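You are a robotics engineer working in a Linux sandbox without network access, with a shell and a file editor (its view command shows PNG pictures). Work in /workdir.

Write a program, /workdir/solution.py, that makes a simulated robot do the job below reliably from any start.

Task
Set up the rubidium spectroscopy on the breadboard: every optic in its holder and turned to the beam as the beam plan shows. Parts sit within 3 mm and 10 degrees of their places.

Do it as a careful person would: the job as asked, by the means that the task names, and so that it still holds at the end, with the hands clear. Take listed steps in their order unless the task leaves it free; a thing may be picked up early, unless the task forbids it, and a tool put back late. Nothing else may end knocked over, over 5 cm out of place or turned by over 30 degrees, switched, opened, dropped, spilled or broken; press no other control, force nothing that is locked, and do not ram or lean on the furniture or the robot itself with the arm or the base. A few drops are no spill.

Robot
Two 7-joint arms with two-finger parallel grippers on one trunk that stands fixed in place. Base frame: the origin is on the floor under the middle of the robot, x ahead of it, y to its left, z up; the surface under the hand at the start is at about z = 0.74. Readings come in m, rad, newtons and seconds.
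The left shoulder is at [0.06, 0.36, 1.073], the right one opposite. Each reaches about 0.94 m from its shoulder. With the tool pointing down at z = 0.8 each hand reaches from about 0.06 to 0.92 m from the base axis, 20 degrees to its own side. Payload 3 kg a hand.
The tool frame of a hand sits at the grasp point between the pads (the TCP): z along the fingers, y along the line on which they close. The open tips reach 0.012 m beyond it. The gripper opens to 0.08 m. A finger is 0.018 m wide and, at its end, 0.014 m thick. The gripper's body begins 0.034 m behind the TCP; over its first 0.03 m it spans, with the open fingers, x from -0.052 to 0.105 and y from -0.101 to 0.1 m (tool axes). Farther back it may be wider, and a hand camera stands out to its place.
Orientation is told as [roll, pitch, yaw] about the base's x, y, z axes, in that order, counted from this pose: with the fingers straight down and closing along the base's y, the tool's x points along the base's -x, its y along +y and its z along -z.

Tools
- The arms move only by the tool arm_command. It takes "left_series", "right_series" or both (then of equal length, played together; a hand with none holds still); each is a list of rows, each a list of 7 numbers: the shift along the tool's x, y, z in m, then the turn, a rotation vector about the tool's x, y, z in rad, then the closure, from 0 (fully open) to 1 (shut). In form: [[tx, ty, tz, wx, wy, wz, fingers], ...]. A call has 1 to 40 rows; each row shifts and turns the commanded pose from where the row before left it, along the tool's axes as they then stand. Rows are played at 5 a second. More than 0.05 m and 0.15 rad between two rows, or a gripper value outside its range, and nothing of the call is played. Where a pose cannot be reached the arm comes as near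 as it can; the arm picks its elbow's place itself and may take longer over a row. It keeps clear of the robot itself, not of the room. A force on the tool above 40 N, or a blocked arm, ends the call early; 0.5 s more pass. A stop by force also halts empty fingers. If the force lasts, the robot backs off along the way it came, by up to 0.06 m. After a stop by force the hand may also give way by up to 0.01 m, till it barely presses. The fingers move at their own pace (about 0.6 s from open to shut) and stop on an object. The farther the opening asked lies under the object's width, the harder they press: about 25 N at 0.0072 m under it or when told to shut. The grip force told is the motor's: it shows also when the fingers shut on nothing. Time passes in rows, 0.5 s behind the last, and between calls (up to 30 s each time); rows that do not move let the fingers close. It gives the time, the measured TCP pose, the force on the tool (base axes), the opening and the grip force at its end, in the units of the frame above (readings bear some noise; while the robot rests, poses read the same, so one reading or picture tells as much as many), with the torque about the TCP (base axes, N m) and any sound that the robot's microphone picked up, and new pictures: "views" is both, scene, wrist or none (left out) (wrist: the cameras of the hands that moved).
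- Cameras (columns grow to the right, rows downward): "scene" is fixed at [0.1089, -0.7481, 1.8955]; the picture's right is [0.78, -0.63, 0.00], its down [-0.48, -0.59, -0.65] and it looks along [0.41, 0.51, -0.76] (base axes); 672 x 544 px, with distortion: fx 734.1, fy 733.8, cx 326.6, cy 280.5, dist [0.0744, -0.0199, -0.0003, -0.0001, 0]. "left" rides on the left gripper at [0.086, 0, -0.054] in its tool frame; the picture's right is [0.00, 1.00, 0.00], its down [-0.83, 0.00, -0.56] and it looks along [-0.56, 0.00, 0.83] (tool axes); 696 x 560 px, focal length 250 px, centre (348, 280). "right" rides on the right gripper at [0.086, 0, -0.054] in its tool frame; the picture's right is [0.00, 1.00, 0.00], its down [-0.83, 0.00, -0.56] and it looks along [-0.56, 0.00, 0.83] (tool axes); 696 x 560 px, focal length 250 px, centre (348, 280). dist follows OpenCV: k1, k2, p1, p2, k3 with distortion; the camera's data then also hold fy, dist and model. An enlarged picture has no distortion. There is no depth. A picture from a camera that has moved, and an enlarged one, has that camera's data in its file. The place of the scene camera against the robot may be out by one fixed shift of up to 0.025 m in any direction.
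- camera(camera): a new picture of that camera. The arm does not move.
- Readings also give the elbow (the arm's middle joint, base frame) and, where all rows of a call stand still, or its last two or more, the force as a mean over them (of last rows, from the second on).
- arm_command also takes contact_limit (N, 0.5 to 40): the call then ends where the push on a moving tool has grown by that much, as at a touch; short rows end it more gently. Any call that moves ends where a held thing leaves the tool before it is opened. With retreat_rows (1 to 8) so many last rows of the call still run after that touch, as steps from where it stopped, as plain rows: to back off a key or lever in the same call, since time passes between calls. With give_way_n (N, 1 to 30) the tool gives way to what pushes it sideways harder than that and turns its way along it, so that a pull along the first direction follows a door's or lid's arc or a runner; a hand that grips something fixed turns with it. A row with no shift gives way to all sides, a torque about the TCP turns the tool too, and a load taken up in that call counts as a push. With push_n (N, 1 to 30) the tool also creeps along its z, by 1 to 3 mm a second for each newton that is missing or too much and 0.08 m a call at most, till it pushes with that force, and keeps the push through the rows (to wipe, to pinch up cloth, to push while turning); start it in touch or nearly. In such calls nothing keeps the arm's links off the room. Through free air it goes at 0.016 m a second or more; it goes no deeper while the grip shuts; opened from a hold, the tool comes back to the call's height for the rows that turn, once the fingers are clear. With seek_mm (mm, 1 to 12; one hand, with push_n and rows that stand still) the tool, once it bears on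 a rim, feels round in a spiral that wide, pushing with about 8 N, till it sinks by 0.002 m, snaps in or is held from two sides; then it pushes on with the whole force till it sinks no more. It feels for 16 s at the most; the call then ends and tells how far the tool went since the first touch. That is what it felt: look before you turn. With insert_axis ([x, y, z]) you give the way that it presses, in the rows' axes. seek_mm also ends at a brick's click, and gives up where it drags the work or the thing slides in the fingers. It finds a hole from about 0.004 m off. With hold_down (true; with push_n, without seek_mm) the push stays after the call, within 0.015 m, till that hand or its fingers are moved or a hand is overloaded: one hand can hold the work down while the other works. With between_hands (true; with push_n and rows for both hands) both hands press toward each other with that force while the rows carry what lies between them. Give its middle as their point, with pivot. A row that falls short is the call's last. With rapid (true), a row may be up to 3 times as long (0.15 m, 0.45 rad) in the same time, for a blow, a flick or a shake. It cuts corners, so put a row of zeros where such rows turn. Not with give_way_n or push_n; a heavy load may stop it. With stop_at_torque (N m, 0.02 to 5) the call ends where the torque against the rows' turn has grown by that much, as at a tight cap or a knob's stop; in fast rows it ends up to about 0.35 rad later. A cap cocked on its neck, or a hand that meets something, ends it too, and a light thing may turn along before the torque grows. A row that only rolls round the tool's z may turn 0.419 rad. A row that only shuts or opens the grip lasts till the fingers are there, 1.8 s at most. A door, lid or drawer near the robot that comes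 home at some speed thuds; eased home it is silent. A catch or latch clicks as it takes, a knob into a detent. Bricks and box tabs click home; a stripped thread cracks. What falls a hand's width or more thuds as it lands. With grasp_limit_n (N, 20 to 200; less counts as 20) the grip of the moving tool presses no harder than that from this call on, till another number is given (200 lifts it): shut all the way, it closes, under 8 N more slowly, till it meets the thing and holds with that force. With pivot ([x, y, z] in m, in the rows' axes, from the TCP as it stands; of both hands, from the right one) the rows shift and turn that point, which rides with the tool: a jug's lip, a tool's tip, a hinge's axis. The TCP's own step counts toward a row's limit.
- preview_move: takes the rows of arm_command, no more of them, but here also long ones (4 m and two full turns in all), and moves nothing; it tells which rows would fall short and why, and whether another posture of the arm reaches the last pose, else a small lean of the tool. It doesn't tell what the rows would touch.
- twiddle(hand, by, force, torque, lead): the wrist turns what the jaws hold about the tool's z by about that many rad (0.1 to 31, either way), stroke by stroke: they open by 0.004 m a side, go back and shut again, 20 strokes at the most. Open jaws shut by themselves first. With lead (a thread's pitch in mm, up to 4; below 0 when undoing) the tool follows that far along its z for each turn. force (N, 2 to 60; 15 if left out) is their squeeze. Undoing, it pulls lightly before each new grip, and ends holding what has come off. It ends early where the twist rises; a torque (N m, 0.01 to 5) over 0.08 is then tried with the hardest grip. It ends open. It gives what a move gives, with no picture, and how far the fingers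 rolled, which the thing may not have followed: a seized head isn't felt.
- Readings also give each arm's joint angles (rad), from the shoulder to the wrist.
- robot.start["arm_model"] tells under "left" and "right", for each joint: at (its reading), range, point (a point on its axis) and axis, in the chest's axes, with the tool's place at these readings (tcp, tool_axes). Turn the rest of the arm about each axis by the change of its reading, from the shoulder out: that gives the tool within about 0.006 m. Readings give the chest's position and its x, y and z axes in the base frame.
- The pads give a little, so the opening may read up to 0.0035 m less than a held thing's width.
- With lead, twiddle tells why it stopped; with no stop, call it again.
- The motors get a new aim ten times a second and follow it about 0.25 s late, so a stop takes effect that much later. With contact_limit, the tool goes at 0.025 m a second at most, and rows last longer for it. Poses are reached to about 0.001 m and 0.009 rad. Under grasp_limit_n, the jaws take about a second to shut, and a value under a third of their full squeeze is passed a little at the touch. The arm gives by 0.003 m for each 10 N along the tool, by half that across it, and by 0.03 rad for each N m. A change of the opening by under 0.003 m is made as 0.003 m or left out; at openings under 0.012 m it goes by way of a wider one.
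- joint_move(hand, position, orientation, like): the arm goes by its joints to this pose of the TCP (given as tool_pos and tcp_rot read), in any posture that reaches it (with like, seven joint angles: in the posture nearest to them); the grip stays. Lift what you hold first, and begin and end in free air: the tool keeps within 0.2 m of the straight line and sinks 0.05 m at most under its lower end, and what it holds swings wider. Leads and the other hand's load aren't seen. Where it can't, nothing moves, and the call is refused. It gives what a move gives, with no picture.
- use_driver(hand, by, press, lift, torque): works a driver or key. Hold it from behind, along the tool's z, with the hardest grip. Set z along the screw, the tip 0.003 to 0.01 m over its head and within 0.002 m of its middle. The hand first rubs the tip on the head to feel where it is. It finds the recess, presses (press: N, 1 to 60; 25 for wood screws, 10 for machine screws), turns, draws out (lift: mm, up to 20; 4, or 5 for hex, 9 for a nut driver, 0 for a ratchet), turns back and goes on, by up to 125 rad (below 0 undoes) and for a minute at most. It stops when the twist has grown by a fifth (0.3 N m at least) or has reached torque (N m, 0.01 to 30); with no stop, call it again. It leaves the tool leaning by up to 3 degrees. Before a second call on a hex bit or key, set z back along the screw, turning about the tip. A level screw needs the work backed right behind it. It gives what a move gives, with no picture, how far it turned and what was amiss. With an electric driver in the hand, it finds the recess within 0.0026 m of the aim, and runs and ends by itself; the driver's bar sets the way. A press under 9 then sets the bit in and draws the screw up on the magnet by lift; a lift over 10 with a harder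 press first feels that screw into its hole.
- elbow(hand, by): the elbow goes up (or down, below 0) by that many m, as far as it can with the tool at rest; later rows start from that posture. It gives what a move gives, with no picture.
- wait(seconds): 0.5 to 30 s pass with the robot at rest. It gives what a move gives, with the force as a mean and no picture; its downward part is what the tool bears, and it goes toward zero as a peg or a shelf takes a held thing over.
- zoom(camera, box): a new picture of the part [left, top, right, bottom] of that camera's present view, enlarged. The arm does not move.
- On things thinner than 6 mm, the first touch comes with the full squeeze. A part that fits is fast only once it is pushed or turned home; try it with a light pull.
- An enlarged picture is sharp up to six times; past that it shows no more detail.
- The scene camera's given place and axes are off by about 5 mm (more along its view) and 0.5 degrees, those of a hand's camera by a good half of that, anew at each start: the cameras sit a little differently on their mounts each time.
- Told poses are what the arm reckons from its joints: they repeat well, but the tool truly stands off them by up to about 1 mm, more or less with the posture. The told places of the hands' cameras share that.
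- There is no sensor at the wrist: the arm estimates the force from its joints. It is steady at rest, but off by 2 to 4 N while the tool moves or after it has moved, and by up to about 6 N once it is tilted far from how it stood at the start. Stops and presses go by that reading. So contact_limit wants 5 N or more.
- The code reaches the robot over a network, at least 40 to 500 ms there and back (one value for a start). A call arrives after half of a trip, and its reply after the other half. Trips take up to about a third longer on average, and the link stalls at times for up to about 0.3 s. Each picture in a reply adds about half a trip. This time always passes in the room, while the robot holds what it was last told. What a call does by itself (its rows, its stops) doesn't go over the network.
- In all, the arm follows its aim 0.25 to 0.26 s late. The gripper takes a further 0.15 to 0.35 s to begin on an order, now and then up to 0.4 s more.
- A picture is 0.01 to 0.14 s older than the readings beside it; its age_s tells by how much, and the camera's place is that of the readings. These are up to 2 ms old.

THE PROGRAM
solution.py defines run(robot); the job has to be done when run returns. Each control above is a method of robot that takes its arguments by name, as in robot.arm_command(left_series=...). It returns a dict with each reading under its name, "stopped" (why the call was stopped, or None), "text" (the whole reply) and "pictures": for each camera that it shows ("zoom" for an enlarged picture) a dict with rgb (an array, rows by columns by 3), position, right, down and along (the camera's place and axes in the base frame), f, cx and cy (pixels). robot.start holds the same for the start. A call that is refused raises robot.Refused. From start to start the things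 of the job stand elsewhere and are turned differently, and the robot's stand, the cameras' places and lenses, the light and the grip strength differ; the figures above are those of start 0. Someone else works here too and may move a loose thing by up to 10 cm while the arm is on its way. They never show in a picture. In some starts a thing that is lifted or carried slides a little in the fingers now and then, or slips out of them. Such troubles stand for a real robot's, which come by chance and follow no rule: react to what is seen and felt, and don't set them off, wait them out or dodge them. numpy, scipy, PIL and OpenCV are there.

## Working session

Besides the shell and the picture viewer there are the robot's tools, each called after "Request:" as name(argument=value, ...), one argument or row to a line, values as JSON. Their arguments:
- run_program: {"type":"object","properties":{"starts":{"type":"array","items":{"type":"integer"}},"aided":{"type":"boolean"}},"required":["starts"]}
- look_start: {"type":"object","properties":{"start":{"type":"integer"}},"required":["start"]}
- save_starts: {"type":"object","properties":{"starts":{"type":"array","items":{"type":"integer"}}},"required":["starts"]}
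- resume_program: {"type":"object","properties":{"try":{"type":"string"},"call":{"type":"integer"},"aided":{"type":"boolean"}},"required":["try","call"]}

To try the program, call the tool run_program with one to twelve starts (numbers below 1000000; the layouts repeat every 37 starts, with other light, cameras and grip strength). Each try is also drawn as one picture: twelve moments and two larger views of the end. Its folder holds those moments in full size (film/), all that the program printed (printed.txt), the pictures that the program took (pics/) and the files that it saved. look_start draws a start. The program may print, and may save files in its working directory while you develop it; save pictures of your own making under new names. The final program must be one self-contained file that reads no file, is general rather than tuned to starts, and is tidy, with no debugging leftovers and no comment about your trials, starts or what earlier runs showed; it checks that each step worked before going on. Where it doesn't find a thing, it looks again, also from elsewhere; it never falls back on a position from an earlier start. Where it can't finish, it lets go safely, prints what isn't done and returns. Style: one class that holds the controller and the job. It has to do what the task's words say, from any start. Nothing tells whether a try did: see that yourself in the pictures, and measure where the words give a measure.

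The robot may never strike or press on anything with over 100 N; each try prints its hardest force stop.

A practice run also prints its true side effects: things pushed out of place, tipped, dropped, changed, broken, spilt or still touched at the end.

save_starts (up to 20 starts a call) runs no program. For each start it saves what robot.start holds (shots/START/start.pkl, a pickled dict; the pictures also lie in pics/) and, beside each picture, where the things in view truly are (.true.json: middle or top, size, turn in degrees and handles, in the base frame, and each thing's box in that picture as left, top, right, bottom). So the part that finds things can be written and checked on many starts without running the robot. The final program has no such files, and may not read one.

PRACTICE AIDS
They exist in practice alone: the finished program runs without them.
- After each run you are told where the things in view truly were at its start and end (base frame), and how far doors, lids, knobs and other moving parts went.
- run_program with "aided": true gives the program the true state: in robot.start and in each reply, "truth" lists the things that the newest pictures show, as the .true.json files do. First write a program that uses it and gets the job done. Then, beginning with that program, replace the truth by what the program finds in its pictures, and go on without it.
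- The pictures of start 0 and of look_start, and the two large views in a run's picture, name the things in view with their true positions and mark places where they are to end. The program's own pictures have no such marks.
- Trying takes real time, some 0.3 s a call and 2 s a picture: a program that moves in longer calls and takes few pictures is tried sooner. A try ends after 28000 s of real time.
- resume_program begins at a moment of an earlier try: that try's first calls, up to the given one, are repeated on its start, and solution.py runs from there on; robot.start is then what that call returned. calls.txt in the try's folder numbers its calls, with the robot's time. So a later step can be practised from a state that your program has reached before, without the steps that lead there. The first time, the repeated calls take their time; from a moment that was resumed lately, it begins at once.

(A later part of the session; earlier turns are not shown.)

```bash
cd /workdir && cat src/d_grasp.py
```

```text
# ---------------------------------------------------------------- the hand, its grips and the arm

SIDES = {1: 'left', -1: 'right'}
DOWN = np.diag([-1.0, 1.0, -1.0])
FULL_GAP = 0.08
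FULL_STRETCH = 0.717
CLEAR_HEIGHT = 0.865
CAMERA = frame((0.086, 0, -0.054), np.array([Y, unit(np.array([-0.83, 0, -0.56])), unit(np.array([-0.56, 0, 0.83]))]).T)

# The hand in the tool's frame, in millimetres; the fingers are shut.
FINGERS = {side: [box((0, side * 7.25, 3), (18, 14.5, 18), 'hand'),
                  solid([(x, side * y, z) for x in (-10.5, 10.5)
                         for y, z in ((1, -6), (15.5, -6), (27, -24), (27, -34), (6, -34))], 'hand')] for side in SIDES}
PALM = box((0, 0, -42), (48, 208, 16), 'hand')
HAND = [box((0, 0, -98), (50, 212, 132), 'hand'), box((-40, 0, -61), (30, 38, 46), 'hand'),
        solid([(x, y, z) for y in (-21, 21) for x, z in ((93, -41), (114, -71), (68, -57), (90, -88))], 'hand'),
        box((52, 0, -84), (56, 24, 34), 'hand'), rod((0, 0, -160), Z, 96, 90, 'hand', 12)]
WRIST_RIM = about(Z, np.arange(0, 360, 30)) @ (0.15, 0, -0.207)


def block_grips(middle, size, dislikes):
    """The grips across a block, along those of its axes for which a dislike is given."""
    return [(middle, (np.array(size) / 2 - 1) * (1 - axis), axis, size @ axis, SQUARE, dislike)
            for axis, dislike in zip((X, Y, Z), dislikes)]


# Grips: the middle and half size of the patch that the pads may touch, the closing axis, the width, the turns that
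# the grip allows, and how little it is liked.
SQUARE, ROUND_X, ROUND_Y = np.eye(3)[None], about(X, np.arange(-60, 61, 15)), about(Y, np.arange(-60, 61, 15))
ASKEW = (about(Z, [-30, -20, -10, 0, 10, 20, 30])[:, None] @ about(X, [0, 5, 10])).reshape(-1, 3, 3)
BY_POST = ((0, 0, 21), (0, 0, 16), X, 12.6, about(Z, np.arange(-90, 90, 15)), 2.5)
RING_GRIPS = (((0, 0, 57), (0, 6, 0), X, 37.5, ROUND_Y, 0), ((0, 0, 71), (9, 0, 3), Y, 12, SQUARE, 1), BY_POST)
GRIPS = {
    'iris': RING_GRIPS, 'blue waveplate': RING_GRIPS, 'yellow waveplate': RING_GRIPS, 'lens': RING_GRIPS,
    'mirror': (*block_grips((0, 3.9, 57), (38, 10, 38), (0, 99, 0.8)),
               ((0, -0.3, 57), (17, 0, 17), Y, 18.5, SQUARE, 2), BY_POST),
    'collimator': (*block_grips((0, 0, 55), (30, 14, 34), (0, 1.2, 1.2)),
                   ((0, -18, 57), (0, 9, 0), X, 16, ROUND_Y, 1.2), ((0, -5, 57), (3, 0, 3), Y, 45.6, SQUARE, 1.2),
                   BY_POST),
    'dump': (((0, 2, 57.3), (0, 12, 0), X, 23, ROUND_Y, 0), ((0, 2, 57.3), (7, 0, 7), Y, 28, SQUARE, 0.8), BY_POST),
    'cube': (*block_grips((0, 0, 42), (34, 34, 8), (0, 0)), *block_grips((0, 0, 57), (20, 20, 20), (1.8, 1.8)),
             BY_POST),
    'filter': (*block_grips((0, 0, 56), (36, 10, 36), (0, 1.4, 0.8)), BY_POST),
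    'photodiode': (*block_grips((0, 4, 58.3), (32, 24, 40.6), (0, 0.8, 1.5)), BY_POST),
    'cell': (((0, 0, 0), (33, 0, 0), Y, 25, ROUND_X, 0), ((0, 0, 0), (0, 8, 8), X, 69, SQUARE, 1.6),
             ((0, 0, 0), (0, 7, 4), X, 70.5, ASKEW, 3.6)),
}
# Where the middle of the patch may lie in the tool's frame (x, z); the room beside each open finger, with its cost.
PAD_SPOTS = np.array([(side * x, 0, z) for x in (0, 3, 5, 7, 9, 12, 15, 19, 23, 27, 31)
                      for side in (1, -1)[:1 + bool(x)] for z in (-3, 0, 3, 6, 8, 10, 12, 14, 17, 20, 23, 26)], float)
FINGER_ROOMS = ((7.5, 0), (4, 0.4), (13, 0.3))


@lru_cache(None)
def approaches(kind):
    """All directions from which the hand can grip an optic, each with the tool's pose in the optic's frame."""
    found = []
    for middle, half, closing, width, turns, dislike in GRIPS[kind]:
        ahead = np.roll(closing, 1)
        plain = np.array([np.c_[np.cross(way * closing, ahead), way * closing, ahead] for way in (1, -1)])
        for axes in (turns[:, None, None] @ about(closing, np.arange(0, 360, 15))[:, None] @ plain).reshape(-1, 3, 3):
            found.append(Record(pose=frame(np.array(middle) * MM, axes), half=half, width=width * MM, dislike=dislike,
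                                holds=None))
    return found


def with_holds(approach, body):
    """Lists the tool's poses, the openings and their costs for an approach: the less the pads touch, the dearer."""
    if approach.holds is None:
        axes = axes_of(approach.pose)
        patch = np.array(list(product(*(np.arange(0.5 - half, half) if half else [0] for half in approach.half))))
        x, _, z = np.moveaxis(patch @ axes + PAD_SPOTS[:, None], -1, 0)
        touch = np.clip(np.minimum(9 - np.abs(x), np.minimum(12 - z, z + 6)) / 4, 0, 1).sum(1)
        touch **= 1 / np.count_nonzero(approach.half)
        skin = carry(inverse(approach.pose), np.r_[body.skin[:, :3], body.edges[:, :3]])
        x, _, z = np.moveaxis(skin[np.abs(skin[:, 1]) > approach.width / 2 + 0.0022] / MM + PAD_SPOTS[:, None], -1, 0)
        fine = (touch > 4) & ~((np.abs(x) < 12) & (z < 13.5)).any(1)
        costs = approach.dislike + 0.12 * np.maximum(11 - touch, 0) + 0.025 * length(PAD_SPOTS - (0, 0, 3))
        rooms = np.array([room for room in FINGER_ROOMS if approach.width + 2 * room[0] * MM <= FULL_GAP])
        approach.holds = np.repeat(approach.pose @ frame(-PAD_SPOTS[fine] * MM), len(rooms), 0)
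        approach.gaps = np.tile(approach.width + 2 * rooms[:, 0] * MM, fine.sum())
        approach.costs = (costs[fine, None] + rooms[:, 1]).ravel()
    return approach


def lattice(one, spacing):
    """Points spread over the surface of a solid."""
    low, high = one.corners.min(0), one.corners.max(0)
    steps = [np.linspace(a, b, int(np.ceil((b - a) / spacing)) + 1) for a, b in zip(low, high)]
    points = np.stack(np.meshgrid(*steps), -1).reshape(-1, 3)
    depth = (points @ one.planes[:, :3].T + one.planes[:, 3]).max(1)
    outermost = points[(depth < 1e-6) & (depth > -0.7 * spacing)]
    return np.r_[one.corners, one.edges[::round(spacing / 0.003), :3], outermost]


@lru_cache(None)
def hand_points():
    """Points on the hand, each with the side of the finger that it moves with (0 for none), in batches."""
    groups = [(lattice(one, 0.005), side) for side in SIDES for one in FINGERS[side]]
    groups += [(lattice(one, 0.009), 0) for one in HAND]
    points = np.concatenate([np.c_[group, np.tile((1, side), (len(group), 1))] for group, side in groups])
    order = np.argsort(-points[:, 2] + 0.03 * np.random.default_rng(0).normal(size=len(points)))
    return [batch.T.astype(np.float32) for batch in np.split(points[order], [60, 200, 600, 1400])]


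MAP_CORNER, MAP_SIZE = (0.1, -0.95), (1200, 1900)


def tops_of(thing, extra):
    """The heights of a thing's solids on the millimetre map, grown by a margin for safety."""
    patches, inward = [], inverse(thing.pose)
    for one in thing.body.solids:
        margin = extra + (0.009 if thing.body is CARD else 0.0023)
        corners = carry(thing.pose, one.corners)[:, :2] - MAP_CORNER
        low = np.clip((corners.min(0) - margin) / MM, 0, MAP_SIZE).astype(int)
        high = np.clip((corners.max(0) + margin) / MM + 1, 0, MAP_SIZE).astype(int)
        x, y = (MAP_CORNER[k] + (np.arange(low[k], high[k]) + 0.5) * MM for k in (0, 1))
        a, b, c, d = (one.planes @ inward).T[:, :, None, None]
        c = np.where(np.abs(c) < 1e-6, 1e-6, c)
        level = (margin * (1 - 0.5 * np.abs(c)) - a * x[:, None] - b * y - d) / c
        top, bottom = np.where(c > 0, level, np.inf).min(0), np.where(c < 0, level, -np.inf).max(0)
        patches.append((np.s_[low[0]:high[0], low[1]:high[1]], np.where(top > bottom, top, 0).astype(np.float32)))
    return patches


def relief(things, extra=0.0, floor=TABLE_TOP + MM):
    """A map of the highest point over each square millimetre of the bench."""
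    heights = np.full(MAP_SIZE, floor + extra / 2, np.float32)
    for thing in things:
        known = thing.__dict__.setdefault('tops', {})
        if extra not in known or known[extra][0] is not thing.pose:
            known[extra] = thing.pose, tops_of(thing, extra)
        for cells, top in known[extra][1]:
            np.maximum(heights[cells], top, out=heights[cells])
    return heights


def above(heights, points):
    """How far each point is above a relief."""
    row, column = (((points[..., k] - MAP_CORNER[k]) / MM).astype(np.int32) for k in (0, 1))
    return points[..., 2] - heights.take(row * MAP_SIZE[1] + column, mode='clip')


def hand_clear(heights, tools, gaps):
    """For each pose of the tool: can the hand come straight down to it?"""
    clear = np.ones(len(tools), bool)
    spread = np.reshape(gaps, (-1, 1)) / 2 * tools[:, :3, 1]
    moves = np.concatenate([tools[:, :3], spread[..., None]], 2).astype(np.float32)
    for batch in hand_points():
        if clear.any():
            clear[clear] = above(heights, np.swapaxes(moves[clear] @ batch, 1, 2)).min(1) > 0
    return clear


def headroom(heights, tools, gap, load):
    """For each pose of the tool: how far are the hand and the points of its load above the relief?"""
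    hand = np.concatenate(hand_points(), 1).T[::2]
    points = np.r_[hand[:, :3] + hand[:, 4:] * Y * gap / 2, load]
    rooms = [above(heights, carry(tool, points)).min() for tool in tools.reshape(-1, 4, 4)]
    return np.reshape(rooms, tools.shape[:-2])


def hand_costs(reliefs, pose, way, chosen=np.s_[:]):
    """What each hold on an optic in a pose costs: nothing, a little if there is little room, or infinity.

    The reliefs are those for the open fingers, for the shut fingers, and one with room to spare.
    """
    tools, gaps = pose @ way.holds[chosen], way.gaps[chosen]
    costs = np.zeros(len(tools))
    for heights, openings, fine in zip(reliefs, (gaps, 0 * gaps + way.width, gaps), (np.inf, np.inf, 0.6)):
        left = np.flatnonzero(np.isfinite(costs))
        costs[left[~hand_clear(heights, tools[left], openings[left])]] += fine
    return costs


def best_hold(reliefs, pose, way, costs, bar):
    """The cheapest hold, and its cost, when the room for the hand is added to the costs; it has to beat the bar."""
    best, order = (bar, 0), np.argsort(costs)
    for chosen in np.split(order, [3]):
        chosen = chosen[costs[chosen] < best[0]]
        if len(chosen):
            best = min(best, *zip(costs[chosen] + hand_costs(reliefs, pose, way, chosen), chosen))
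    return best


def lean_of(tools):
    """The angle between the tool and straight down."""
    return np.arccos(np.clip(-tools[..., 2, 2], -1, 1))


def bearing(arm, tools):
    """Poses as position, lean vector and yaw; the yaw is counted so that the last joint stays in its range."""
    lean = unit(np.cross(-Z, tools[..., :3, 2])) * lean_of(tools)[..., None]
    level = turn(-lean) @ axes_of(tools) @ DOWN
    out = place(tools) - arm.shoulder
    middle = np.arctan2(out[..., 1], out[..., 0]) - arm.side * np.pi / 4
    yaw = middle + (np.arctan2(level[..., 1, 0], level[..., 0, 0]) - middle + np.pi) % (2 * np.pi) - np.pi
    return np.concatenate([place(tools), lean, yaw[..., None]], -1)


def tool_at(bearings):
    return frame(bearings[..., :3], turn(bearings[..., 3:6]) @ turn(bearings[..., 6:] * Z) @ DOWN)


def stretch(arm, tools):
    """Roughly how far the wrist is from the shoulder."""
    out = place(tools) - 0.207 * tools[..., :3, 2] - arm.shoulder
    along = (out * tools[..., :3, 2]).sum(-1)
    return np.hypot(np.sqrt(np.maximum((out ** 2).sum(-1) - along ** 2, 0)) - 0.088, along)


def chain(arm, joints):
    """The joints' points and axes and the tool's pose, for rows of joint angles."""
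    pose, points, axes = np.tile(arm.chest, (len(joints), 1, 1)), [], []
    for point, axis, angles in zip(arm.points, arm.axes, (joints - arm.at).T):
        points.append(carry(pose, point))
        axes.append(axes_of(pose) @ axis)
        pose = pose @ frame(point, turn(angles[:, None] * axis)) @ frame(-point)
    return np.stack(points, 1), np.stack(axes, 1), pose @ arm.tool_at_start


def postures(arm, tools, joints):
    """The joint angles to which the arm comes from the given ones for each pose of the tool, and which get there."""
    joints = np.tile(joints, (len(tools), 1))
    start, goal = bearing(arm, chain(arm, joints[:1])[2]), bearing(arm, tools)
    damping = np.diag([3e-4, 3e-4, 3e-3, 3e-4, 3e-4, 3e-4, 3e-4])
    for share in np.minimum(np.arange(1, 15) / 7, 1):
        aim = tool_at(start + (goal - start) * share)
        points, axes, tool = chain(arm, joints)
        miss = np.c_[place(aim) - place(tool), 0.15 * np.cross(axes_of(tool), axes_of(aim), axis=1).sum(2)]
        lever = np.concatenate([np.cross(axes, place(tool)[:, None] - points), 0.3 * axes], 2)
        step = np.linalg.solve(lever @ np.swapaxes(lever, 1, 2) + damping, lever @ miss[..., None])[..., 0]
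        joints = np.clip(joints + step.clip(-0.5, 0.5), *arm.limits.T)
    return joints, length(miss) < 0.0015


def wrist_clear(arm, joints, heights):
    """For each posture: are the wrist and the forearm, which runs on the wrist's inner side, above the relief?"""
    points, axes, tool = chain(arm, joints)
    wrist, elbow, inward = points[:, 5], points[:, 3], -arm.side * axes[:, 5]
    balls = [place(tool) - 0.24 * tool[:, :3, 2]]
    balls += [wrist + (elbow - wrist) * share + inward * aside
              for share, aside in product((0, 0.2, 0.4, 0.6), (-0.015, 0.035, 0.085))]
    steps = np.arange(-0.05, 0.051, 0.01)
    ball = grid_over(steps, steps, 0.0).reshape(-1, 3)
    ball = ball[length(ball) < 0.057]
    ball[:, 2] = -np.sqrt(0.061 ** 2 - (ball ** 2).sum(1))
    return above(heights, np.stack(balls, 1)[:, :, None] + ball).min((1, 2)) > 0


def strain(arm, tools, heights):
    """How awkward each pose of the tool is for the arm; infinite if out of reach or if the arm would touch."""
    joints, reached = postures(arm, tools, arm.at)
    spare = np.minimum(joints - arm.limits[:, 0], arm.limits[:, 1] - joints).min(1)
    far = np.maximum(stretch(arm, tools) - 0.64, 0) / (FULL_STRETCH - 0.64)
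    fine = reached & (spare > 0.08) & (far < 1) & wrist_clear(arm, joints, heights)
    return np.where(fine, far ** 2 + 2 * np.maximum(0.35 - spare, 0), np.inf)
```

```bash
cd /workdir && cat src/e_job.py
```

```text
# ---------------------------------------------------------------- the job

LIMITS = (2.2, 3.6, 5.5, 12)
# The limits of cost and the stages of goals with which a move is sought, in turn.
ESCALATION = (*product(LIMITS[:2], range(2)), *product(LIMITS[2:], range(3)), (LIMITS[-1], 3))
MOST_MOVES, MOVES_EACH, MOST_TOURS = 80, 7, 9
LOW_OPTICS = ('cube', 'cell')
ROWS = (0,) * 4 + (1,) * 7 + (2,) * 3
# Survey stations of the left camera (x, y from the board's middle, yaw); the right camera takes their mirror image.
STATIONS = ((-0.22, 0.42, 0), (-0.22, 0.12, 0), (0, 0.12, 0), (0, 0.10, 80), (0, 0.42, 0), (0, 0.52, -80),
            (0, 0.24, -80))
SEARCH_ORDER = ('collimator', 'photodiode', 'yellow waveplate', 'lens', 'cube', 'filter', 'blue waveplate', 'cell',
                'mirror', 'dump', 'iris')


class SpectroscopyBuilder:
    """Drives the two arms and keeps track of what stands where."""

    def __init__(self, robot):
        self.robot, self.readings = robot, robot.start
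        self.arms = [self.describe_arm(side) for side in SIDES]
        self.board, self.furniture, self.holders, self.seats = None, [], [], []
        self.parts, self.vouched, self.routes, self.tours = [], [], {}, 0
        self.failed, self.refused, self.trails = [], [], []

    # ------------------------------------------------------------ controller

    def describe_arm(self, side):
        name = SIDES[side]
        model = self.readings['arm_model'][name]
        chest = frame(self.readings['chest position'], np.array(self.readings['chest axes']).T)
        arm = Record(side=side, name=name, chest=chest, at=np.array(model['at']), limits=np.array(model['range']),
                     points=np.array(model['point']), axes=unit(np.array(model['axis'])),
                     tool_at_start=frame(model['tcp'], np.array(model['tool_axes']).T),
                     shoulder=carry(chest, np.array(model['point'][0])),
                     rest=frame((0.33, side * 0.58, 1.1), DOWN), mount=np.eye(4), closure=0.0, load=None, hold=None)
        arm.aim = self.tool(arm)
        arm.lens = inverse(arm.aim) @ develop(self.readings['pictures'][name], arm.mount, []).told
        return arm

    def tool(self, arm):
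        axes = Rotation.from_euler('xyz', self.readings[arm.name + '_tcp_rot']).as_matrix() @ DOWN
        return frame(self.readings[arm.name + '_tool_pos'], axes)

    def gap(self, arm):
        return self.readings[arm.name + '_finger_gap']

    @staticmethod
    def rows_through(poses, closure, stride=0.048, twist=0.145):
        """Rows that lead from the first pose through the others."""
        rows = []
        for start, end in zip(poses, poses[1:]):
            step = inverse(start) @ end
            turning = turn_of(axes_of(step))
            count = int(max(length(place(step)) / stride, length(turning) / twist)) + 1
            rows += [[*map(float, turn(-turning * k / count) @ place(step) / count), *map(float, turning / count),
                      closure] for k in range(count)]
        return rows

    def follow(self, arm, poses, stride=0.048, **options):
        """Moves the tool through the poses; tells whether it came to the last."""
        rows = self.rows_through([arm.aim, *poses], arm.closure, stride)
        for first in range(0, len(rows), 40):
            self.readings = self.robot.arm_command(**{arm.name + '_series': rows[first:first + 40]}, views='none',
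                                                   **options)
            if self.readings['stopped']:
                break
        off = inverse(poses[-1]) @ self.tool(arm)
        shift, twist = place(off), turn_of(axes_of(off))
        drift = 0.015 * length(place(poses[-1]) - place(arm.aim))
        if self.readings['stopped'] or length(shift) > 0.004 + drift or length(twist) > 0.04:
            arm.aim = self.tool(arm)
            return False
        trust = 0.3 if len(rows) > 3 else 0.0
        strayed = drift > MM and length(shift) > 0.002
        arm.aim = poses[-1] @ frame(shift * (0.7 if strayed else trust), turn(twist * trust))
        return True

    def set_gap(self, arm, gap):
        arm.closure = float(np.clip(1 - gap / FULL_GAP, 0, 1))
        return self.follow(arm, [arm.aim])

    def lifted(self, arm, tools):
        """The poses raised as far as needed for the hand, the wrist and the load to pass over everything."""
        corners = np.concatenate([one.corners for one in (*HAND, FINGERS[1][0], FINGERS[-1][0])])
        corners = np.r_[corners, corners[-16:] + Y * FULL_GAP / 2, corners[-16:] - Y * FULL_GAP / 2, WRIST_RIM]
        if arm.load:
            corners = np.r_[corners, carry(arm.hold, arm.load.body.corners)]
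        return frame(Z * np.maximum(CLEAR_HEIGHT - carry(tools, corners)[..., 2].min(-1), 0)[..., None]) @ tools

    def route(self, arm, start, goal):
        """Poses from one raised pose to another that keep off the cards."""
        start, goal, cards = bearing(arm, start), bearing(arm, goal), self.cards()
        for bow in np.arange(0, 0.2, 0.03):
            span = goal - start
            count = int(max((length(span[:3]) + 3 * bow) / 0.046, length(span[3:]) / 0.135)) + 1
            share = np.arange(1, count + 1)[:, None] / count
            back = bow * np.minimum(1, 4 * np.minimum(share, 1 - share))
            poses = self.lifted(arm, frame(-X * back) @ tool_at(start + span * share))
            load = carry(poses @ arm.hold, arm.load.body.corners) if arm.load else place(poses)
            if hand_clear(cards, poses[:-1], FULL_GAP * (1 - arm.closure)).all() and above(cards, load).min() > 0:
                break
        return list(poses)

    def skimmed(self, arm, tools):
        """The poses at the heights at which the hand and its load pass safely over just what is under them."""
        heights, body = relief([*self.fixtures(), *self.resting()], 0.016), arm.load.body
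        room = headroom(heights, tools, self.gap(arm), carry(arm.hold, np.r_[body.corners, body.skin[::4, :3]]))
        rises = np.maximum(0.012 - room, CLEAR_HEIGHT - carry(tools, WRIST_RIM)[..., 2].min(-1))
        return frame(Z * rises[..., None]) @ tools

    def from_edge(self, points):
        """How far in the points are from the table's front and side edges."""
        x, y, _ = np.moveaxis(carry(inverse(self.board.pose), points), -1, 0)
        front, side, _ = TABLE.corners.min(0)
        return np.minimum(x - front, -np.abs(y) - side)

    def hazard(self, arm, tools):
        """How bad a fall of the load from each pose would be: the higher and the nearer the table's edge, the worse."""
        corners = carry(tools @ arm.hold, arm.load.body.corners)
        fall = corners[..., 2].min(-1) - TABLE_TOP
        return fall * np.exp(-self.from_edge(corners.mean(-2)) / (0.06 + fall))

    def low_route(self, arm, goal):
        """Poses that take a load to the place above a pose, low over the bench and well in from its edges."""
        start, end = bearing(arm, arm.aim), bearing(arm, goal)
        pulls = (np.array([0.3, 0.8])[:, None, None] * (about(Z, np.arange(0, 360, 45)) @ X)).reshape(-1, 3)
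        first, last = np.array(list(product(np.pad(pulls, ((1, 0), (0, 4))), repeat=2))).swapaxes(0, 1)[:, :, None]
        share = np.linspace(0, 1, 241)[:, None]
        curves = start + (end - start) * share ** 2 * (3 - 2 * share) \
            + share * (1 - share) * (first * (1 - share) + last * share)
        steps = np.diff(curves, axis=1, prepend=curves[:, :1])
        rows = np.maximum(length(steps[..., :3]) / 0.024, length(steps[..., 3:]) / 0.135).cumsum(1)
        tools = self.skimmed(arm, tool_at(curves[:, ::12]))
        hazards, wound = self.hazard(arm, tools), np.abs(bearing(arm, tools) - curves[:, ::12])[..., 6].max(1)
        best = np.argmin(hazards.max(1) + hazards.mean(1) + 0.0004 * rows[:, -1] + wound
                         + np.maximum(stretch(arm, tools) - 0.68, 0).sum(1))
        marks = np.linspace(0, rows[best, -1], 4 * int(rows[best, -1]) + 5)
        tools = self.skimmed(arm, tool_at(np.array([np.interp(marks, rows[best], one) for one in curves[best].T]).T))
        levels = maximum_filter(tools[:, 2, 3], 9)
        tools[:, 2, 3] = np.minimum(np.maximum.accumulate(levels), np.maximum.accumulate(levels[::-1])[::-1])
        return list(tools[::4])

    def rise(self, arm, top=None):
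        """Straight up, slowly at first, to a pose or to where the hand and its load clear everything."""
        top = self.lifted(arm, arm.aim) if top is None else top
        climb = top[2, 3] - arm.aim[2, 3]
        if climb < 0.002:
            return True
        slow = [frame(Z * height) @ arm.aim for height in (0.003, 0.008, 0.015, 0.024, 0.036) if height < climb]
        return self.follow(arm, [*slow, top], 0.025)

    def free_hand(self, arm):
        """Rises, and opens the fingers wide unless they hold something."""
        self.rise(arm)
        if arm.closure > 0 and not arm.load:
            self.set_gap(arm, FULL_GAP)

    def travel(self, arm, goal, low=False):
        """Up, and over everything to the place above a pose. The other arm makes room first."""
        for other in self.arms:
            if other is not arm and length(place(other.aim) - place(other.rest)) > 0.05:
                self.retire(other)
        if low:
            top, *poses = self.low_route(arm, goal)
            return self.rise(arm, top) and self.follow(arm, poses)
        return self.rise(arm) and self.follow(arm, self.route(arm, arm.aim, self.lifted(arm, goal)))

    def retire(self, arm):
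        self.rise(arm)
        if not self.follow(arm, self.route(arm, arm.aim, arm.rest)):
            self.untangle(arm)

    def untangle(self, arm):
        """Brings an arm that fell short of its aim, or has wound itself up, back to a plain posture."""
        self.rise(arm)
        self.follow(arm, [frame(Z * max(1.05 - arm.aim[2, 3], 0) - X * 0.05) @ arm.aim])
        try:
            self.readings = self.robot.joint_move(hand=arm.name, position=[float(v) for v in place(arm.rest)],
                                                  orientation=[0.0, 0.0, 0.0], like=[float(v) for v in arm.at])
        except self.robot.Refused:
            pass
        arm.aim = self.tool(arm)

    def get_ready(self, arm):
        """Frees the hand, and unwinds a shoulder that has turned far round."""
        self.free_hand(arm)
        if abs(self.readings[arm.name + '_joint angles'][0]) > 1.9:
            self.untangle(arm)

    def in_reach(self, arm, tools):
        """Asks the robot whether the arm can go down to each of the poses in turn."""
        poses = [arm.aim]
        for tool in tools:
            top = self.lifted(arm, tool)
            way = self.route(arm, self.lifted(arm, poses[-1]), top)
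            poses += [*way[3::4], top, tool, top]
        try:
            reply = self.robot.preview_move(**{arm.name + '_series': self.rows_through(poses, arm.closure, 1, 1)[:40]})
        except self.robot.Refused:
            return True
        return 'every row is in reach' in reply['text']

    def come_over(self, arm, tool, low=False):
        """Travels to the place above a pose; tells whether the arm, as it then stands, has room to go down to it."""
        if not self.travel(arm, tool, low):
            return False
        joints = postures(arm, tool[None], self.readings[arm.name + '_joint angles'])[0]
        return wrist_clear(arm, joints, relief([*self.fixtures(), *self.resting()]))[0]

    # ------------------------------------------------------------ looking

    def fixtures(self):
        return [self.board, *self.furniture]

    def cards(self):
        return relief([thing for thing in self.furniture if thing.body is CARD])

    def resting(self, *but):
        """The optics that are known and not in a hand."""
        but = (*but, *(arm.load for arm in self.arms))
        return [part for part in self.parts if all(part is not other for other in but)]

    def forget(self, *parts):
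        self.parts = [part for part in self.parts if all(part is not other for other in parts)]

    def view_of(self, arm, picture):
        tool = develop(picture, arm.mount, []).told @ inverse(arm.lens)
        blockers = [(tool @ frame(Y * side * self.gap(arm) / 2), FINGERS[side]) for side in SIDES] + [(tool, [PALM])]
        view = develop(picture, arm.mount, blockers)
        view.side, view.tool, view.past_hand = arm.side, tool, view.open
        if arm.load:
            view.open = develop(picture, arm.mount, [*blockers, (tool @ arm.hold, arm.load.body.solids)]).open
        if self.furniture:
            explain(view, [Record(body=TABLE, pose=self.board.pose), *self.fixtures()])
        return view

    def picture(self, arm):
        return self.view_of(arm, self.robot.camera(camera=arm.name)['pictures'][arm.name])

    def close_up(self, arm, points):
        """An enlarged picture that shows the points."""
        first = self.robot.start['pictures'][arm.name]
        size = np.array(first['rgb'].shape[1::-1])
        camera = Record(pose=self.tool(arm) @ arm.lens @ arm.mount, f=first['f'], centre=(first['cx'], first['cy']))
        pixels = project(camera, points)[0]
        half = size / 2 * np.clip((np.ptp(pixels, axis=0) / size).max() * 1.25, 0.3, 0.9)
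        middle = np.clip((pixels.min(0) + pixels.max(0)) / 2, half, size - half)
        reply = self.robot.zoom(camera=arm.name, box=[int(v) for v in (*(middle - half), *(middle + half))])
        return self.view_of(arm, reply['pictures']['zoom'])

    def look_at(self, arm, point, eyes, towards):
        """A picture of a point from a side other than the given eyes', with the hand near the given pose."""
        yaw, ahead, aside = np.array(list(product(np.arange(0, 360, 20), (0.02, 0.07, 0.12, 0.18),
                                                  (-0.1, -0.05, 0, 0.05, 0.1)))).T
        axes = about(Z, yaw) @ DOWN
        offset = np.c_[ahead - place(CAMERA)[0], aside, np.zeros(len(yaw))]
        tools = frame(np.r_[point[:2], CLEAR_HEIGHT + 0.035] + (axes @ offset[..., None])[..., 0], axes)
        sights = unit(place(tools @ CAMERA) - point)
        apart = np.abs(bearing(arm, tools) - bearing(arm, towards))
        cost = 8 * length(place(tools @ CAMERA) - point) + 0.5 * apart[:, 6] + length(apart[:, :3]) + 2 * np.abs(aside)
        for eye in eyes:
            cost += 4 * np.maximum(0.7 - np.arccos(np.clip(sights @ unit(eye - point), -1, 1)), 0)
        heights = relief(self.furniture, 0.01)
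        cost += strain(arm, tools, heights) + np.where(hand_clear(heights, tools, FULL_GAP), 0, np.inf)
        if np.isfinite(cost.min()) and not self.travel(arm, tools[cost.argmin()]):
            self.untangle(arm)
        return self.picture(arm)

    def look_round(self, point, count=3):
        arm, views = min(self.arms, key=lambda arm: length(arm.shoulder - point) - 9 * bool(arm.load)), []
        for _ in range(count):
            views.append(self.look_at(arm, point, [place(view.pose) for view in views], arm.aim))
        return views

    def tour(self, middle, shift=(0, 0)):
        """Pictures of the whole bench from both hands."""
        views, self.tours = [], self.tours + 1
        for arm in self.arms:
            self.free_hand(arm)
            for x, y, yaw in STATIONS:
                axes = about(Z, arm.side * yaw) @ DOWN
                spot = np.r_[middle[:2] + shift + (x, arm.side * y), 1.02] - axes @ place(CAMERA)
                out = (spot - arm.shoulder) * (1, 1, 0)
                if not self.travel(arm, frame(spot - unit(out) * max(length(out) - 0.77, 0), axes)):
                    self.untangle(arm)
                views.append(self.picture(arm))
        return views

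    def survey(self):
        """Finds the board, the furniture and the optics, and calibrates the hand cameras on the board's holes."""
        views = [self.view_of(arm, self.robot.start['pictures'][arm.name]) for arm in self.arms]
        board = find_board(views)[0]
        for _ in range(3):
            views = self.tour(place(board))
            board, mounts, agreeing = calibrate(views, find_board(views)[0])
            if agreeing > 150 and length(place(find_board(views)[0]) - place(board)) < 0.005:
                break
        else:
            raise RuntimeError('the breadboard was not found')
        for arm in self.arms:
            arm.mount = mounts[arm.side]
        self.board = Record(body=BOARD, pose=board)
        self.take_stock(views)

    def take_stock(self, views):
        """Brings everything up to date from the pictures of a tour."""
        self.furnish(find_furniture(views, self.board.pose))
        for view in views:
            explain(view, [Record(body=TABLE, pose=self.board.pose), *self.fixtures()])
        self.update(views, place(self.board.pose), 2.0)

    def missing(self):
        kinds = [kind for kind, *_ in PLAN]
        for part in self.parts:
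            kinds.remove(part.kind)
        return sorted(kinds, key=SEARCH_ORDER.index)

    def clues(self, part, views):
        near = best_views(views, carry(part.pose, part.body.head))
        return [evidence(view, part.kind, self.resting(part)) for view in near]

    def doubted(self, part, clues):
        """Do the pictures speak against an optic being where it is thought to be?"""
        moved = improve(part.kind, part.pose, clues, (0.006, 0.006, 0, 0, 0, 0.3), 0.002)
        here, there = rate(part.kind, np.array([part.pose, moved]), clues, 0.002)
        shift = length(carry(moved, part.body.corners) - carry(part.pose, part.body.corners)).max()
        return here < -0.08 or (there > here + 0.15 and shift > 0.004)

    def refit(self, part, views):
        """Fits an optic anew to the views; tells whether they bear it out."""
        clues = self.clues(part, views)
        sighting = resolve(part.kind, part.pose, clues)
        there = sighting.score + sighting.support > 0.33 and not self.doubted(sighting, clues)
        if there:
            part.pose = sighting.pose
        return there

    def update(self, views, point, radius):
        """Fits the optics round a point anew, checks the others and searches for all that are not where they were."""
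        gone = []
        for part in self.resting():
            centre, clues = carry(part.pose, part.body.centre), self.clues(part, views)
            if len(clues) > 1 and (not self.refit(part, views) if length((centre - point)[:2]) < radius
                                   else self.doubted(part, clues)):
                gone.append(part)
        self.forget(*gone)
        for strict in (True, False):
            for kind in self.missing():
                self.find(kind, views, [carry(part.pose, part.body.head) for part in gone if part.kind == kind], strict)

    def find(self, kind, views, hints, strict):
        """Searches the views for one optic of a kind, and notes it."""
        xs = self.board.pose[0, 3] + np.arange(-0.22, 0.36, 0.004)
        ys = self.board.pose[1, 3] + np.arange(-0.62, 0.62, 0.004)
        clues = [evidence(view, kind, self.resting()) for view in views]
        count = {'mirror': 5, 'dump': 8, 'iris': 10}.get(kind, 3)
        spots = [*hot_spots(kind, clues, xs, ys, count, self.cards()), *hints]
        sighting = search(kind, spots, clues, self.fixtures(), self.resting(), self.seats, strict)
        if sighting:
            sighting.moved, sighting.handy, sighting.stuck = 0, None, None
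            self.parts.append(sighting)

    def look_again(self, points, everywhere=False):
        """Looks for the missing and the doubted optics round the points, then if need be on the whole bench."""
        for point in points:
            views = self.look_round(point, 4)
            for stand in self.furniture:
                if stand.body is not CARD and length((place(stand.pose) - point)[:2]) < 0.2:
                    stand.pose = refine(stand.body, stand.pose, views, (0.005, 0.005, 1e-4, 1e-3, 1e-3, 0.05))[0]
            self.furnish(self.furniture)
            self.update(views, point, 0.13)
        for again in (False, True):
            if (self.missing() or (everywhere and not again)) and self.tours < MOST_TOURS:
                self.take_stock(self.tour(place(self.board.pose), (-0.06, 0.05) if self.tours % 2 else (0, 0)))
        self.vouched = [part for part in self.resting()
                        if any(length(carry(part.pose, part.body.centre) - point) < 0.03 for point in points)]

    def surprises(self, views, point, *but):
        """Checks the things round a point in new pictures; gives the places of those that have moved."""
        places = []
        for part in self.resting(*but, *self.vouched):
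            centre = carry(part.pose, part.body.centre)
            clues = self.clues(part, views) if length(centre - point) < 0.22 else []
            if clues and self.doubted(part, clues):
                places.append(centre)
        return places

    # ------------------------------------------------------------ planning

    def furnish(self, furniture):
        """Notes the stands and cards, and lists the holders of the plan in its order and the stands' sockets."""
        self.furniture, self.holders = furniture, []
        for (kind, x, y, degrees), row in zip(PLAN, ROWS):
            pose = self.board.pose @ frame(np.array([x, y, 63 if kind == 'cell' else 6]) * MM, about(Z, degrees))
            self.holders.append(Record(kind=kind, row=row, pose=pose, body=SHAPES[kind],
                                       form=SEATS['cradle' if kind == 'cell' else 'holder']))
        sockets = [Record(kind=None, pose=stand.pose @ frame(np.array([x, y, 11]) * MM), form=SEATS['socket'])
                   for stand in furniture if stand.body is not CARD for x, y in SOCKETS[stand.side]]
        self.seats = self.holders + sockets

    @staticmethod
    def targets(kind, seat, any_turn=False):
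        """The poses that an optic may have in a seat."""
        if kind == 'cell':
            turns = (about(Z, [0, 180])[:, None] @ about(X, [0, -15, 15, -30, 30])).reshape(-1, 3, 3)
        else:
            turns = about(Z, np.arange(0, 360, 30) if any_turn else [0, 180] if kind in TWO_WAYS else [0])
        return [Record(pose=seat.pose @ frame(axes=axes), seat=seat, cost=0.5 * (any_turn and bool(seat.kind)))
                for axes in turns]

    @staticmethod
    def is_level(kind, pose):
        return abs(pose[2, 0]) < 0.07 if kind == 'cell' else pose[2, 2] > 0.99

    def sits_in(self, part, seat):
        return length(place(part.pose) - place(seat.pose)) < 0.003 and self.is_level(part.kind, part.pose)

    def is_placed(self, part, seat):
        along = (inverse(seat.pose) @ part.pose)[0, 0]
        return part.kind == seat.kind and self.sits_in(part, seat) \
            and (abs(along) if part.kind in TWO_WAYS else along) > np.cos(np.radians(5))

    def open_jobs(self):
        """The optics that are not yet in place, each with its holder, in the plan's order."""
        seats = [seat for seat in self.holders if not any(self.is_placed(p, seat) for p in self.parts)]
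        loose = [part for part in self.parts if not any(self.is_placed(part, seat) for seat in self.holders)]
        if not (seats and loose):
            return []
        cost = [[length(place(part.pose) - place(seat.pose)) ** 2 - self.sits_in(part, seat)
                 + 100 * (part.kind != seat.kind) for part in loose] for seat in seats]
        return [(loose[j], seats[i]) for i, j in zip(*linear_sum_assignment(cost)) if loose[j].kind == seats[i].kind]
```

```bash
cd /workdir && cat src/f_steps.py
```

```text
    @staticmethod
    def among(noted, arm, tools):
        """Which poses are close to one that has been noted for the arm."""
        near = np.zeros(tools.shape[:-2], bool)
        for side, pose in noted:
            if side == arm.side:
                alike = (axes_of(tools) * axes_of(pose)).sum((-1, -2)) > 2.95
                near |= alike & (length(place(tools) - place(pose)) < 0.012)
        return near

    def spare_targets(self, part):
        """The poses in which an optic can wait: the cell on a flat top, the others in any socket or holder."""
        if part.kind == 'cell':
            return self.floor_targets(part, 20)
        return [target for seat in self.seats if seat.kind != 'cell' and not self.sits_in(part, seat)
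                for target in self.targets(part.kind, seat, True)]

    def free_patches(self, part, most):
        """Free patches of the table or the board, each with a cost for being near an edge or near another optic."""
        heights, steps = relief([*self.fixtures(), *self.resting(part)]), np.arange(-0.05, 0.051, 0.005)
        disc = grid_over(steps, steps, 0.0).reshape(-1, 3)
        spots = carry(self.board.pose, grid_over(np.arange(-0.12, 0.18, 0.01), np.arange(-0.53, 0.54, 0.01), 0.0))
        spots = spots.reshape(-1, 3) * (1, 1, 0)
        levels = -above(heights, spots[:, None] + disc[length(disc) < 0.051])
        spots[:, 2] = levels.min(1) - MM
        spots = spots[np.ptp(levels, axis=1) < MM]
        costs = 2 * np.exp(-self.from_edge(spots) / 0.07)
        costs += 0.5 * np.any([length((spots - carry(other.pose, other.body.head))[:, :2]) < 0.1
                               for other in self.resting(part)], 0)
        apart, patches = length(spots - place(part.pose)), []
        while len(patches) < most and (apart > 0.04).any():
            best = np.argmax(np.minimum(apart, 0.2) - 0.1 * costs + (apart > 0.04))
            patches.append((spots[best], costs[best] - costs.min()))
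            apart = np.minimum(apart, length(spots - spots[best]))
        return patches

    def floor_targets(self, part, most, ranks=6):
        """Poses in which an optic can be laid down on a free patch, in the steadiest of its ways to lie."""
        middle = (part.body.corners.min(0) + part.body.corners.max(0)) / 2
        ways = [frame(-carry(way, middle) * (1, 1, 0)) @ way for way in resting_ways(part.kind) if way[2, 2] > -0.5]
        twins = frame(axes=about(Z, [0, 180] if part.kind in TWO_WAYS and part.kind != 'cell' else [0]))
        return [Record(pose=unrolled(part.kind, frame(spot, about(Z, degrees)) @ twin), seat=None,
                       cost=cost + 0.6 * rank)
                for spot, cost in self.free_patches(part, most) for rank, way in enumerate(ways[:ranks])
                for twin in way @ twins for degrees in range(0, 360, 45)]

    def strain(self, arm, tools, heights):
        """As the function of that name, but infinite also where the arm has refused."""
        costs, hopeful = np.full(len(tools), np.inf), stretch(arm, tools) < FULL_STRETCH
        hopeful &= ~self.among(self.refused, arm, tools)
        if hopeful.any():
            costs[hopeful] = strain(arm, tools[hopeful], heights)
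        return costs

    def rough_costs(self, arms, starts, ends, heights):
        """What each arm, target and approach costs at least; starts is None for an optic that is already held."""
        costs = []
        for arm in arms:
            fine = (lean_of(ends) < 1.2) & (stretch(arm, ends) < FULL_STRETCH) & ~self.among(self.refused, arm, ends)
            taking = 0 if starts is None else 1.2 * lean_of(starts) ** 2 + self.strain(arm, starts, heights)
            costs.append(np.where(fine, 0.6 * lean_of(ends) ** 2, np.inf) + taking)
        return np.array(costs)

    def moves(self, part, targets, others, limit, pose=None, arms=None, ways=None):
        """Yields the best move of an optic to each target that can be had within the limit, the cheapest first."""
        pose, arms = part.pose if pose is None else pose, arms or self.arms
        held, things = any(arm.load is part for arm in arms), [*self.fixtures(), *others]
        ways = [way for way in ways or approaches(part.kind)
                if way.dislike < limit and (held or lean_of(pose @ way.pose) < 1.1)]
        optics, skin = relief(others, floor=0.0), part.body.skin[::2]
        targets = [target for target in targets if above(optics, carry(target.pose, skin[:, :3])).min() > 0]
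        buried = not held and above(optics, carry(pose, skin[:, :3] - 0.004 * skin[:, 3:6])).min() < 0
        if buried or not (targets and ways):
            return
        tight, roomy = relief(things, -0.0012) - 0.002 if held else relief(things), relief(things, 0.003)
        at_start, at_end = (relief([*things, Record(body=part.body, pose=pose)]), tight, roomy), (tight, tight, roomy)
        middles = np.array([way.pose for way in ways]) @ frame(-Z * (0 if held else 0.004))
        poses = np.array([target.pose for target in targets])
        rough = self.rough_costs(arms, None if held else pose @ middles, poses[:, None] @ middles, tight)
        rough += np.array([target.cost for target in targets])[:, None]
        least, bar = np.array([way.dislike for way in ways], float), np.full(len(targets), float(limit))
        queue, taking, best = np.argwhere(rough < limit), {}, {}
        while len(queue):
            ahead = rough[tuple(queue.T)] + least[queue[:, 2]]
            for goal in sorted(best, key=bar.take):
                if bar[goal] <= ahead.min() + 0.15:
                    bar[goal] = -np.inf
                    yield best.pop(goal)
            hopeful = ahead < bar[queue[:, 1]]
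            batch, queue = np.split(queue[hopeful][np.argsort(ahead[hopeful], kind='stable')], [60])
            for index, arm in enumerate(arms):
                _, goals, sides = batch[batch[:, 0] == index].T
                bases = rough[index, goals, sides] + self.strain(arm, poses[goals] @ middles[sides], tight)
                for goal, side, base in zip(goals, sides, bases):
                    way = with_holds(ways[side], part.body)
                    if side not in taking:
                        taking[side] = way.costs + (0 if held else hand_costs(at_start, pose, way))
                        least[side] = taking[side].min(initial=np.inf)
                    cost, hold = best_hold(at_end, poses[goal], way, base + taking[side], bar[goal])
                    if cost < bar[goal]:
                        bar[goal], best[goal] = cost, Record(cost=cost, part=part, arm=arm, target=targets[goal],
                                                             way=way, hold=way.holds[hold], gap=way.gaps[hold])
        yield from sorted(best.values(), key=lambda move: move.cost)

    def best_move(self, part, targets, others, limit, **options):
        return next(self.moves(part, targets, others, limit, **options), None)

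    def finished_before(self, seat):
        """The optics that may already stand in their holders when the seat's turn comes."""
        return [other for other in self.holders if other.row <= seat.row and other is not seat]

    def goals(self, part, seat, stage):
        """Where an optic may go: 0 its holder, 1 seats that lead to that, 2 places to lie that lead to those, 3 any."""
        if stage == 0:
            return self.targets(part.kind, seat)
        if (id(part), stage) not in self.routes:
            earlier = self.finished_before(seat)
            if stage == 1:
                found = [(move.target, move.cost)
                         for move in self.moves(part, self.spare_targets(part), earlier, 6, seat.pose)]
            elif stage == 2:
                onward = [(target, self.best_move(part, nearest(self.goals(part, seat, 1), target, 12), earlier, 5,
                                                  pose=target.pose))
                          for target in self.floor_targets(part, 6, 2) if part.kind != 'cell']
                found = [(target, target.cost + move.cost) for target, move in onward if move]
            else:
                found = [(target, target.cost + 3 * (abs(target.pose[2, :3] @ part.pose[2, :3]) > 0.9))
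                         for target in self.floor_targets(part, 8)]
            self.routes[id(part), stage] = [Record(pose=target.pose, seat=target.seat, cost=cost)
                                            for target, cost in found]
        return self.routes[id(part), stage]

    def in_the_way(self, part, possible, spots, limit):
        """The fewest optics round the spots that have to go before something is possible among the others."""
        def apart(job):
            return min(length((carry(job[0].pose, job[0].body.head) - spot)[:2]) for spot in spots)

        def frees(jobs):
            return jobs and possible(self.resting(part, *(other for other, _ in jobs)))

        jobs = self.open_jobs()
        if limit == LIMITS[-1]:
            jobs += [(other, seat) for other, seat in product(self.parts, self.holders) if self.is_placed(other, seat)]
        blockers = sorted((job for job in jobs if job[0] is not part and apart(job) < 0.3), key=apart)
        if not frees(blockers):
            return []
        for job in blockers[::-1]:
            fewer = [other for other in blockers if other is not job]
            blockers = fewer if frees(fewer) else blockers
        return blockers

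    def making_room(self, part, possible, spots, limit, depth):
        """A move that takes away one of the optics that are in the way, round an optic or the spots."""
        spots = [carry(part.pose, part.body.centre), *spots]
        for blocker, seat in self.in_the_way(part, possible, spots, limit):
            for stage in (1, 2) if limit > LIMITS[1] else (1,):
                aside = [target for target in self.goals(blocker, seat, stage)
                         if min(length((place(target.pose) - spot)[:2]) for spot in spots) > 0.12]
                move = blocker.moved < MOVES_EACH and self.towards(blocker, aside, limit, depth - 1)
                if move:
                    return move
        return None

    def towards(self, part, targets, limit, depth):
        """A move that brings an optic to one of the targets, or that clears its way."""
        move = self.best_move(part, targets, self.resting(part), limit)
        if move or not (depth and targets):
            return move
        spots = [place(targets[0].pose)] * all(target.seat is targets[0].seat for target in targets)
        return self.making_room(part, partial(self.best_move, part, targets, limit=limit), spots, limit, depth)

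    def can_grip(self, part, pose, others, limit):
        return bool(self.best_move(part, [Record(pose=pose, seat=None, cost=0.0)], others, limit, pose=pose))

    def is_handy(self, part, seat):
        """Will an optic stay put, and still be easy to take when its turn comes?"""
        if part.handy is not part.pose and self.is_level(part.kind, part.pose) \
                and self.can_grip(part, part.pose, self.finished_before(seat), LIMITS[0]):
            part.handy = part.pose
        return part.handy is part.pose

    def free_slides(self, part, others):
        """The level shifts by which an optic can slide freely to somewhere new, those into the open first."""
        things, centre = [*self.fixtures(), *others], carry(part.pose, part.body.centre)
        heights, skin = relief(things, -0.003), carry(part.pose, part.body.skin[:, :3]) + Z * 2 * MM
        directions = about(Z, np.arange(0, 360, 15)) @ X
        if part.kind == 'cell':
            directions = directions[np.abs(directions @ part.pose[:3, 0]) > 0.85]
        shifts = directions[:, None] * np.arange(0, 0.11, 0.005)[:, None]
        met = (above(heights, skin + shifts[..., None, :]) < 0).sum(2)
        shifts = shifts[:, 4::3][np.logical_and.accumulate(met <= met[0, 0] + 2, 1)[:, 4::3]]
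        for kind, trail in self.trails:
            if kind == part.kind:
                shifts = shifts[length(centre + shifts[:, None] - trail).min(1) > 0.015]
        steps = np.arange(-0.08, 0.081, 0.005)
        around = grid_over(steps, steps, 0.0).reshape(-1, 3)
        rises = skin[:, 2].min() - centre[2] + above(heights, centre + shifts[:, None] + around)
        crowding = np.minimum(np.abs(rises), 0.06) @ np.exp(-(length(around) / 0.05) ** 2) / 3
        away = length(centre + shifts - place(self.board.pose) + 0.1 * X)
        return shifts[np.argsort(crowding + 2 * away + 1.5 * length(shifts))]

    def presses_on(self, part, others):
        """The arms and poses with which the shut fingers can press on an optic's head or post, the easiest first."""
        heights, own = relief([*self.fixtures(), *others], MM), relief([part], -0.002, 0.0)
        yaw, lean = np.array(list(product(np.arange(0, 360, 15), (0, -15, 15, -30, 30, -45, 45)))).T
        axes = about(Z, yaw) @ DOWN @ about(Y, lean)
        tips = np.outer(np.sign(axes[:, 2, 0].round(3)), -0.009 * X) + 0.012 * Z
        fingertips = np.concatenate([lattice(FINGERS[side][0], 0.003) for side in SIDES])
        middle = np.array(GRIPS[part.kind][0][0]) * MM
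        options = []
        for spot in (middle, 0.025 * X, -0.025 * X) if part.kind == 'cell' else (middle, 0.026 * Z, 0.012 * Z):
            tools = frame(carry(part.pose, spot), axes) @ frame(-tips)
            tools[:, 2, 3] -= above(own, carry(tools, fingertips)).min(1)
            tools = tools[hand_clear(heights, tools, 0) & hand_clear(own, frame(Z * MM) @ tools, 0)]
            for arm in self.arms:
                costs = self.strain(arm, tools, heights) + lean_of(tools) + 40 * length(spot - middle)
                options += [(cost, arm, tool) for cost, tool in zip(costs, tools) if cost < np.inf]
        return [option[1:] for option in sorted(options, key=lambda option: option[0])]

    def drags(self, part, others):
        """Yields the ways to draw an optic along with the fingertips pressed on its top, those into the open first."""
        heights, presses = relief([*self.fixtures(), *others], MM), self.presses_on(part, others)
        for shift in self.free_slides(part, others) if presses else ():
            for arm, tool in presses:
                path = frame(np.linspace(0, 1, 12)[:, None] * shift) @ tool
                if hand_clear(heights, path, 0).all() and self.strain(arm, path[-1:], heights) < np.inf:
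                    yield Record(part=part, arm=arm, tool=tool, shift=shift, way=None)
                    break

    def drag_for(self, part):
        """A drag for an optic that can't be gripped, if possible to where it can be, or a move that makes room."""
        first = None
        for drag in islice(self.drags(part, self.resting(part)), 16):
            if self.can_grip(part, frame(drag.shift) @ part.pose, self.resting(part), LIMITS[1]):
                return drag
            first = first or drag
        return first or self.making_room(part, lambda others: any(self.drags(part, others)), [], LIMITS[-1], 2)

    def next_move(self):
        """The next thing to do. Optics that would get walled in are taken first, then the leaflet's rows in order."""
        self.routes = {}
        jobs = [(part, seat) for part, seat in self.open_jobs()
                if part.moved < MOVES_EACH and part.stuck is not part.pose]
        jobs.sort(key=lambda job: job[0].kind not in LOW_OPTICS)
        rows = sorted({seat.row for _, seat in jobs})
        early = [(part, seat) for part, seat in jobs if not self.is_handy(part, seat)
                 and not any(self.sits_in(part, other) for other in self.seats)]
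        for group in (early, *([job for job in jobs if job[1].row == row] for row in rows)):
            for (limit, stage), depth, (part, seat) in product(ESCALATION, (0, 2), group):
                if part.stuck is not part.pose and (stage or seat.row == rows[0] or group is not early):
                    move = self.towards(part, self.goals(part, seat, stage), limit, depth)
                    if move:
                        return move
            for part, _ in group:
                move = part.stuck is not part.pose and self.drag_for(part)
                if move:
                    return move
                part.stuck = part.pose
        return None
```

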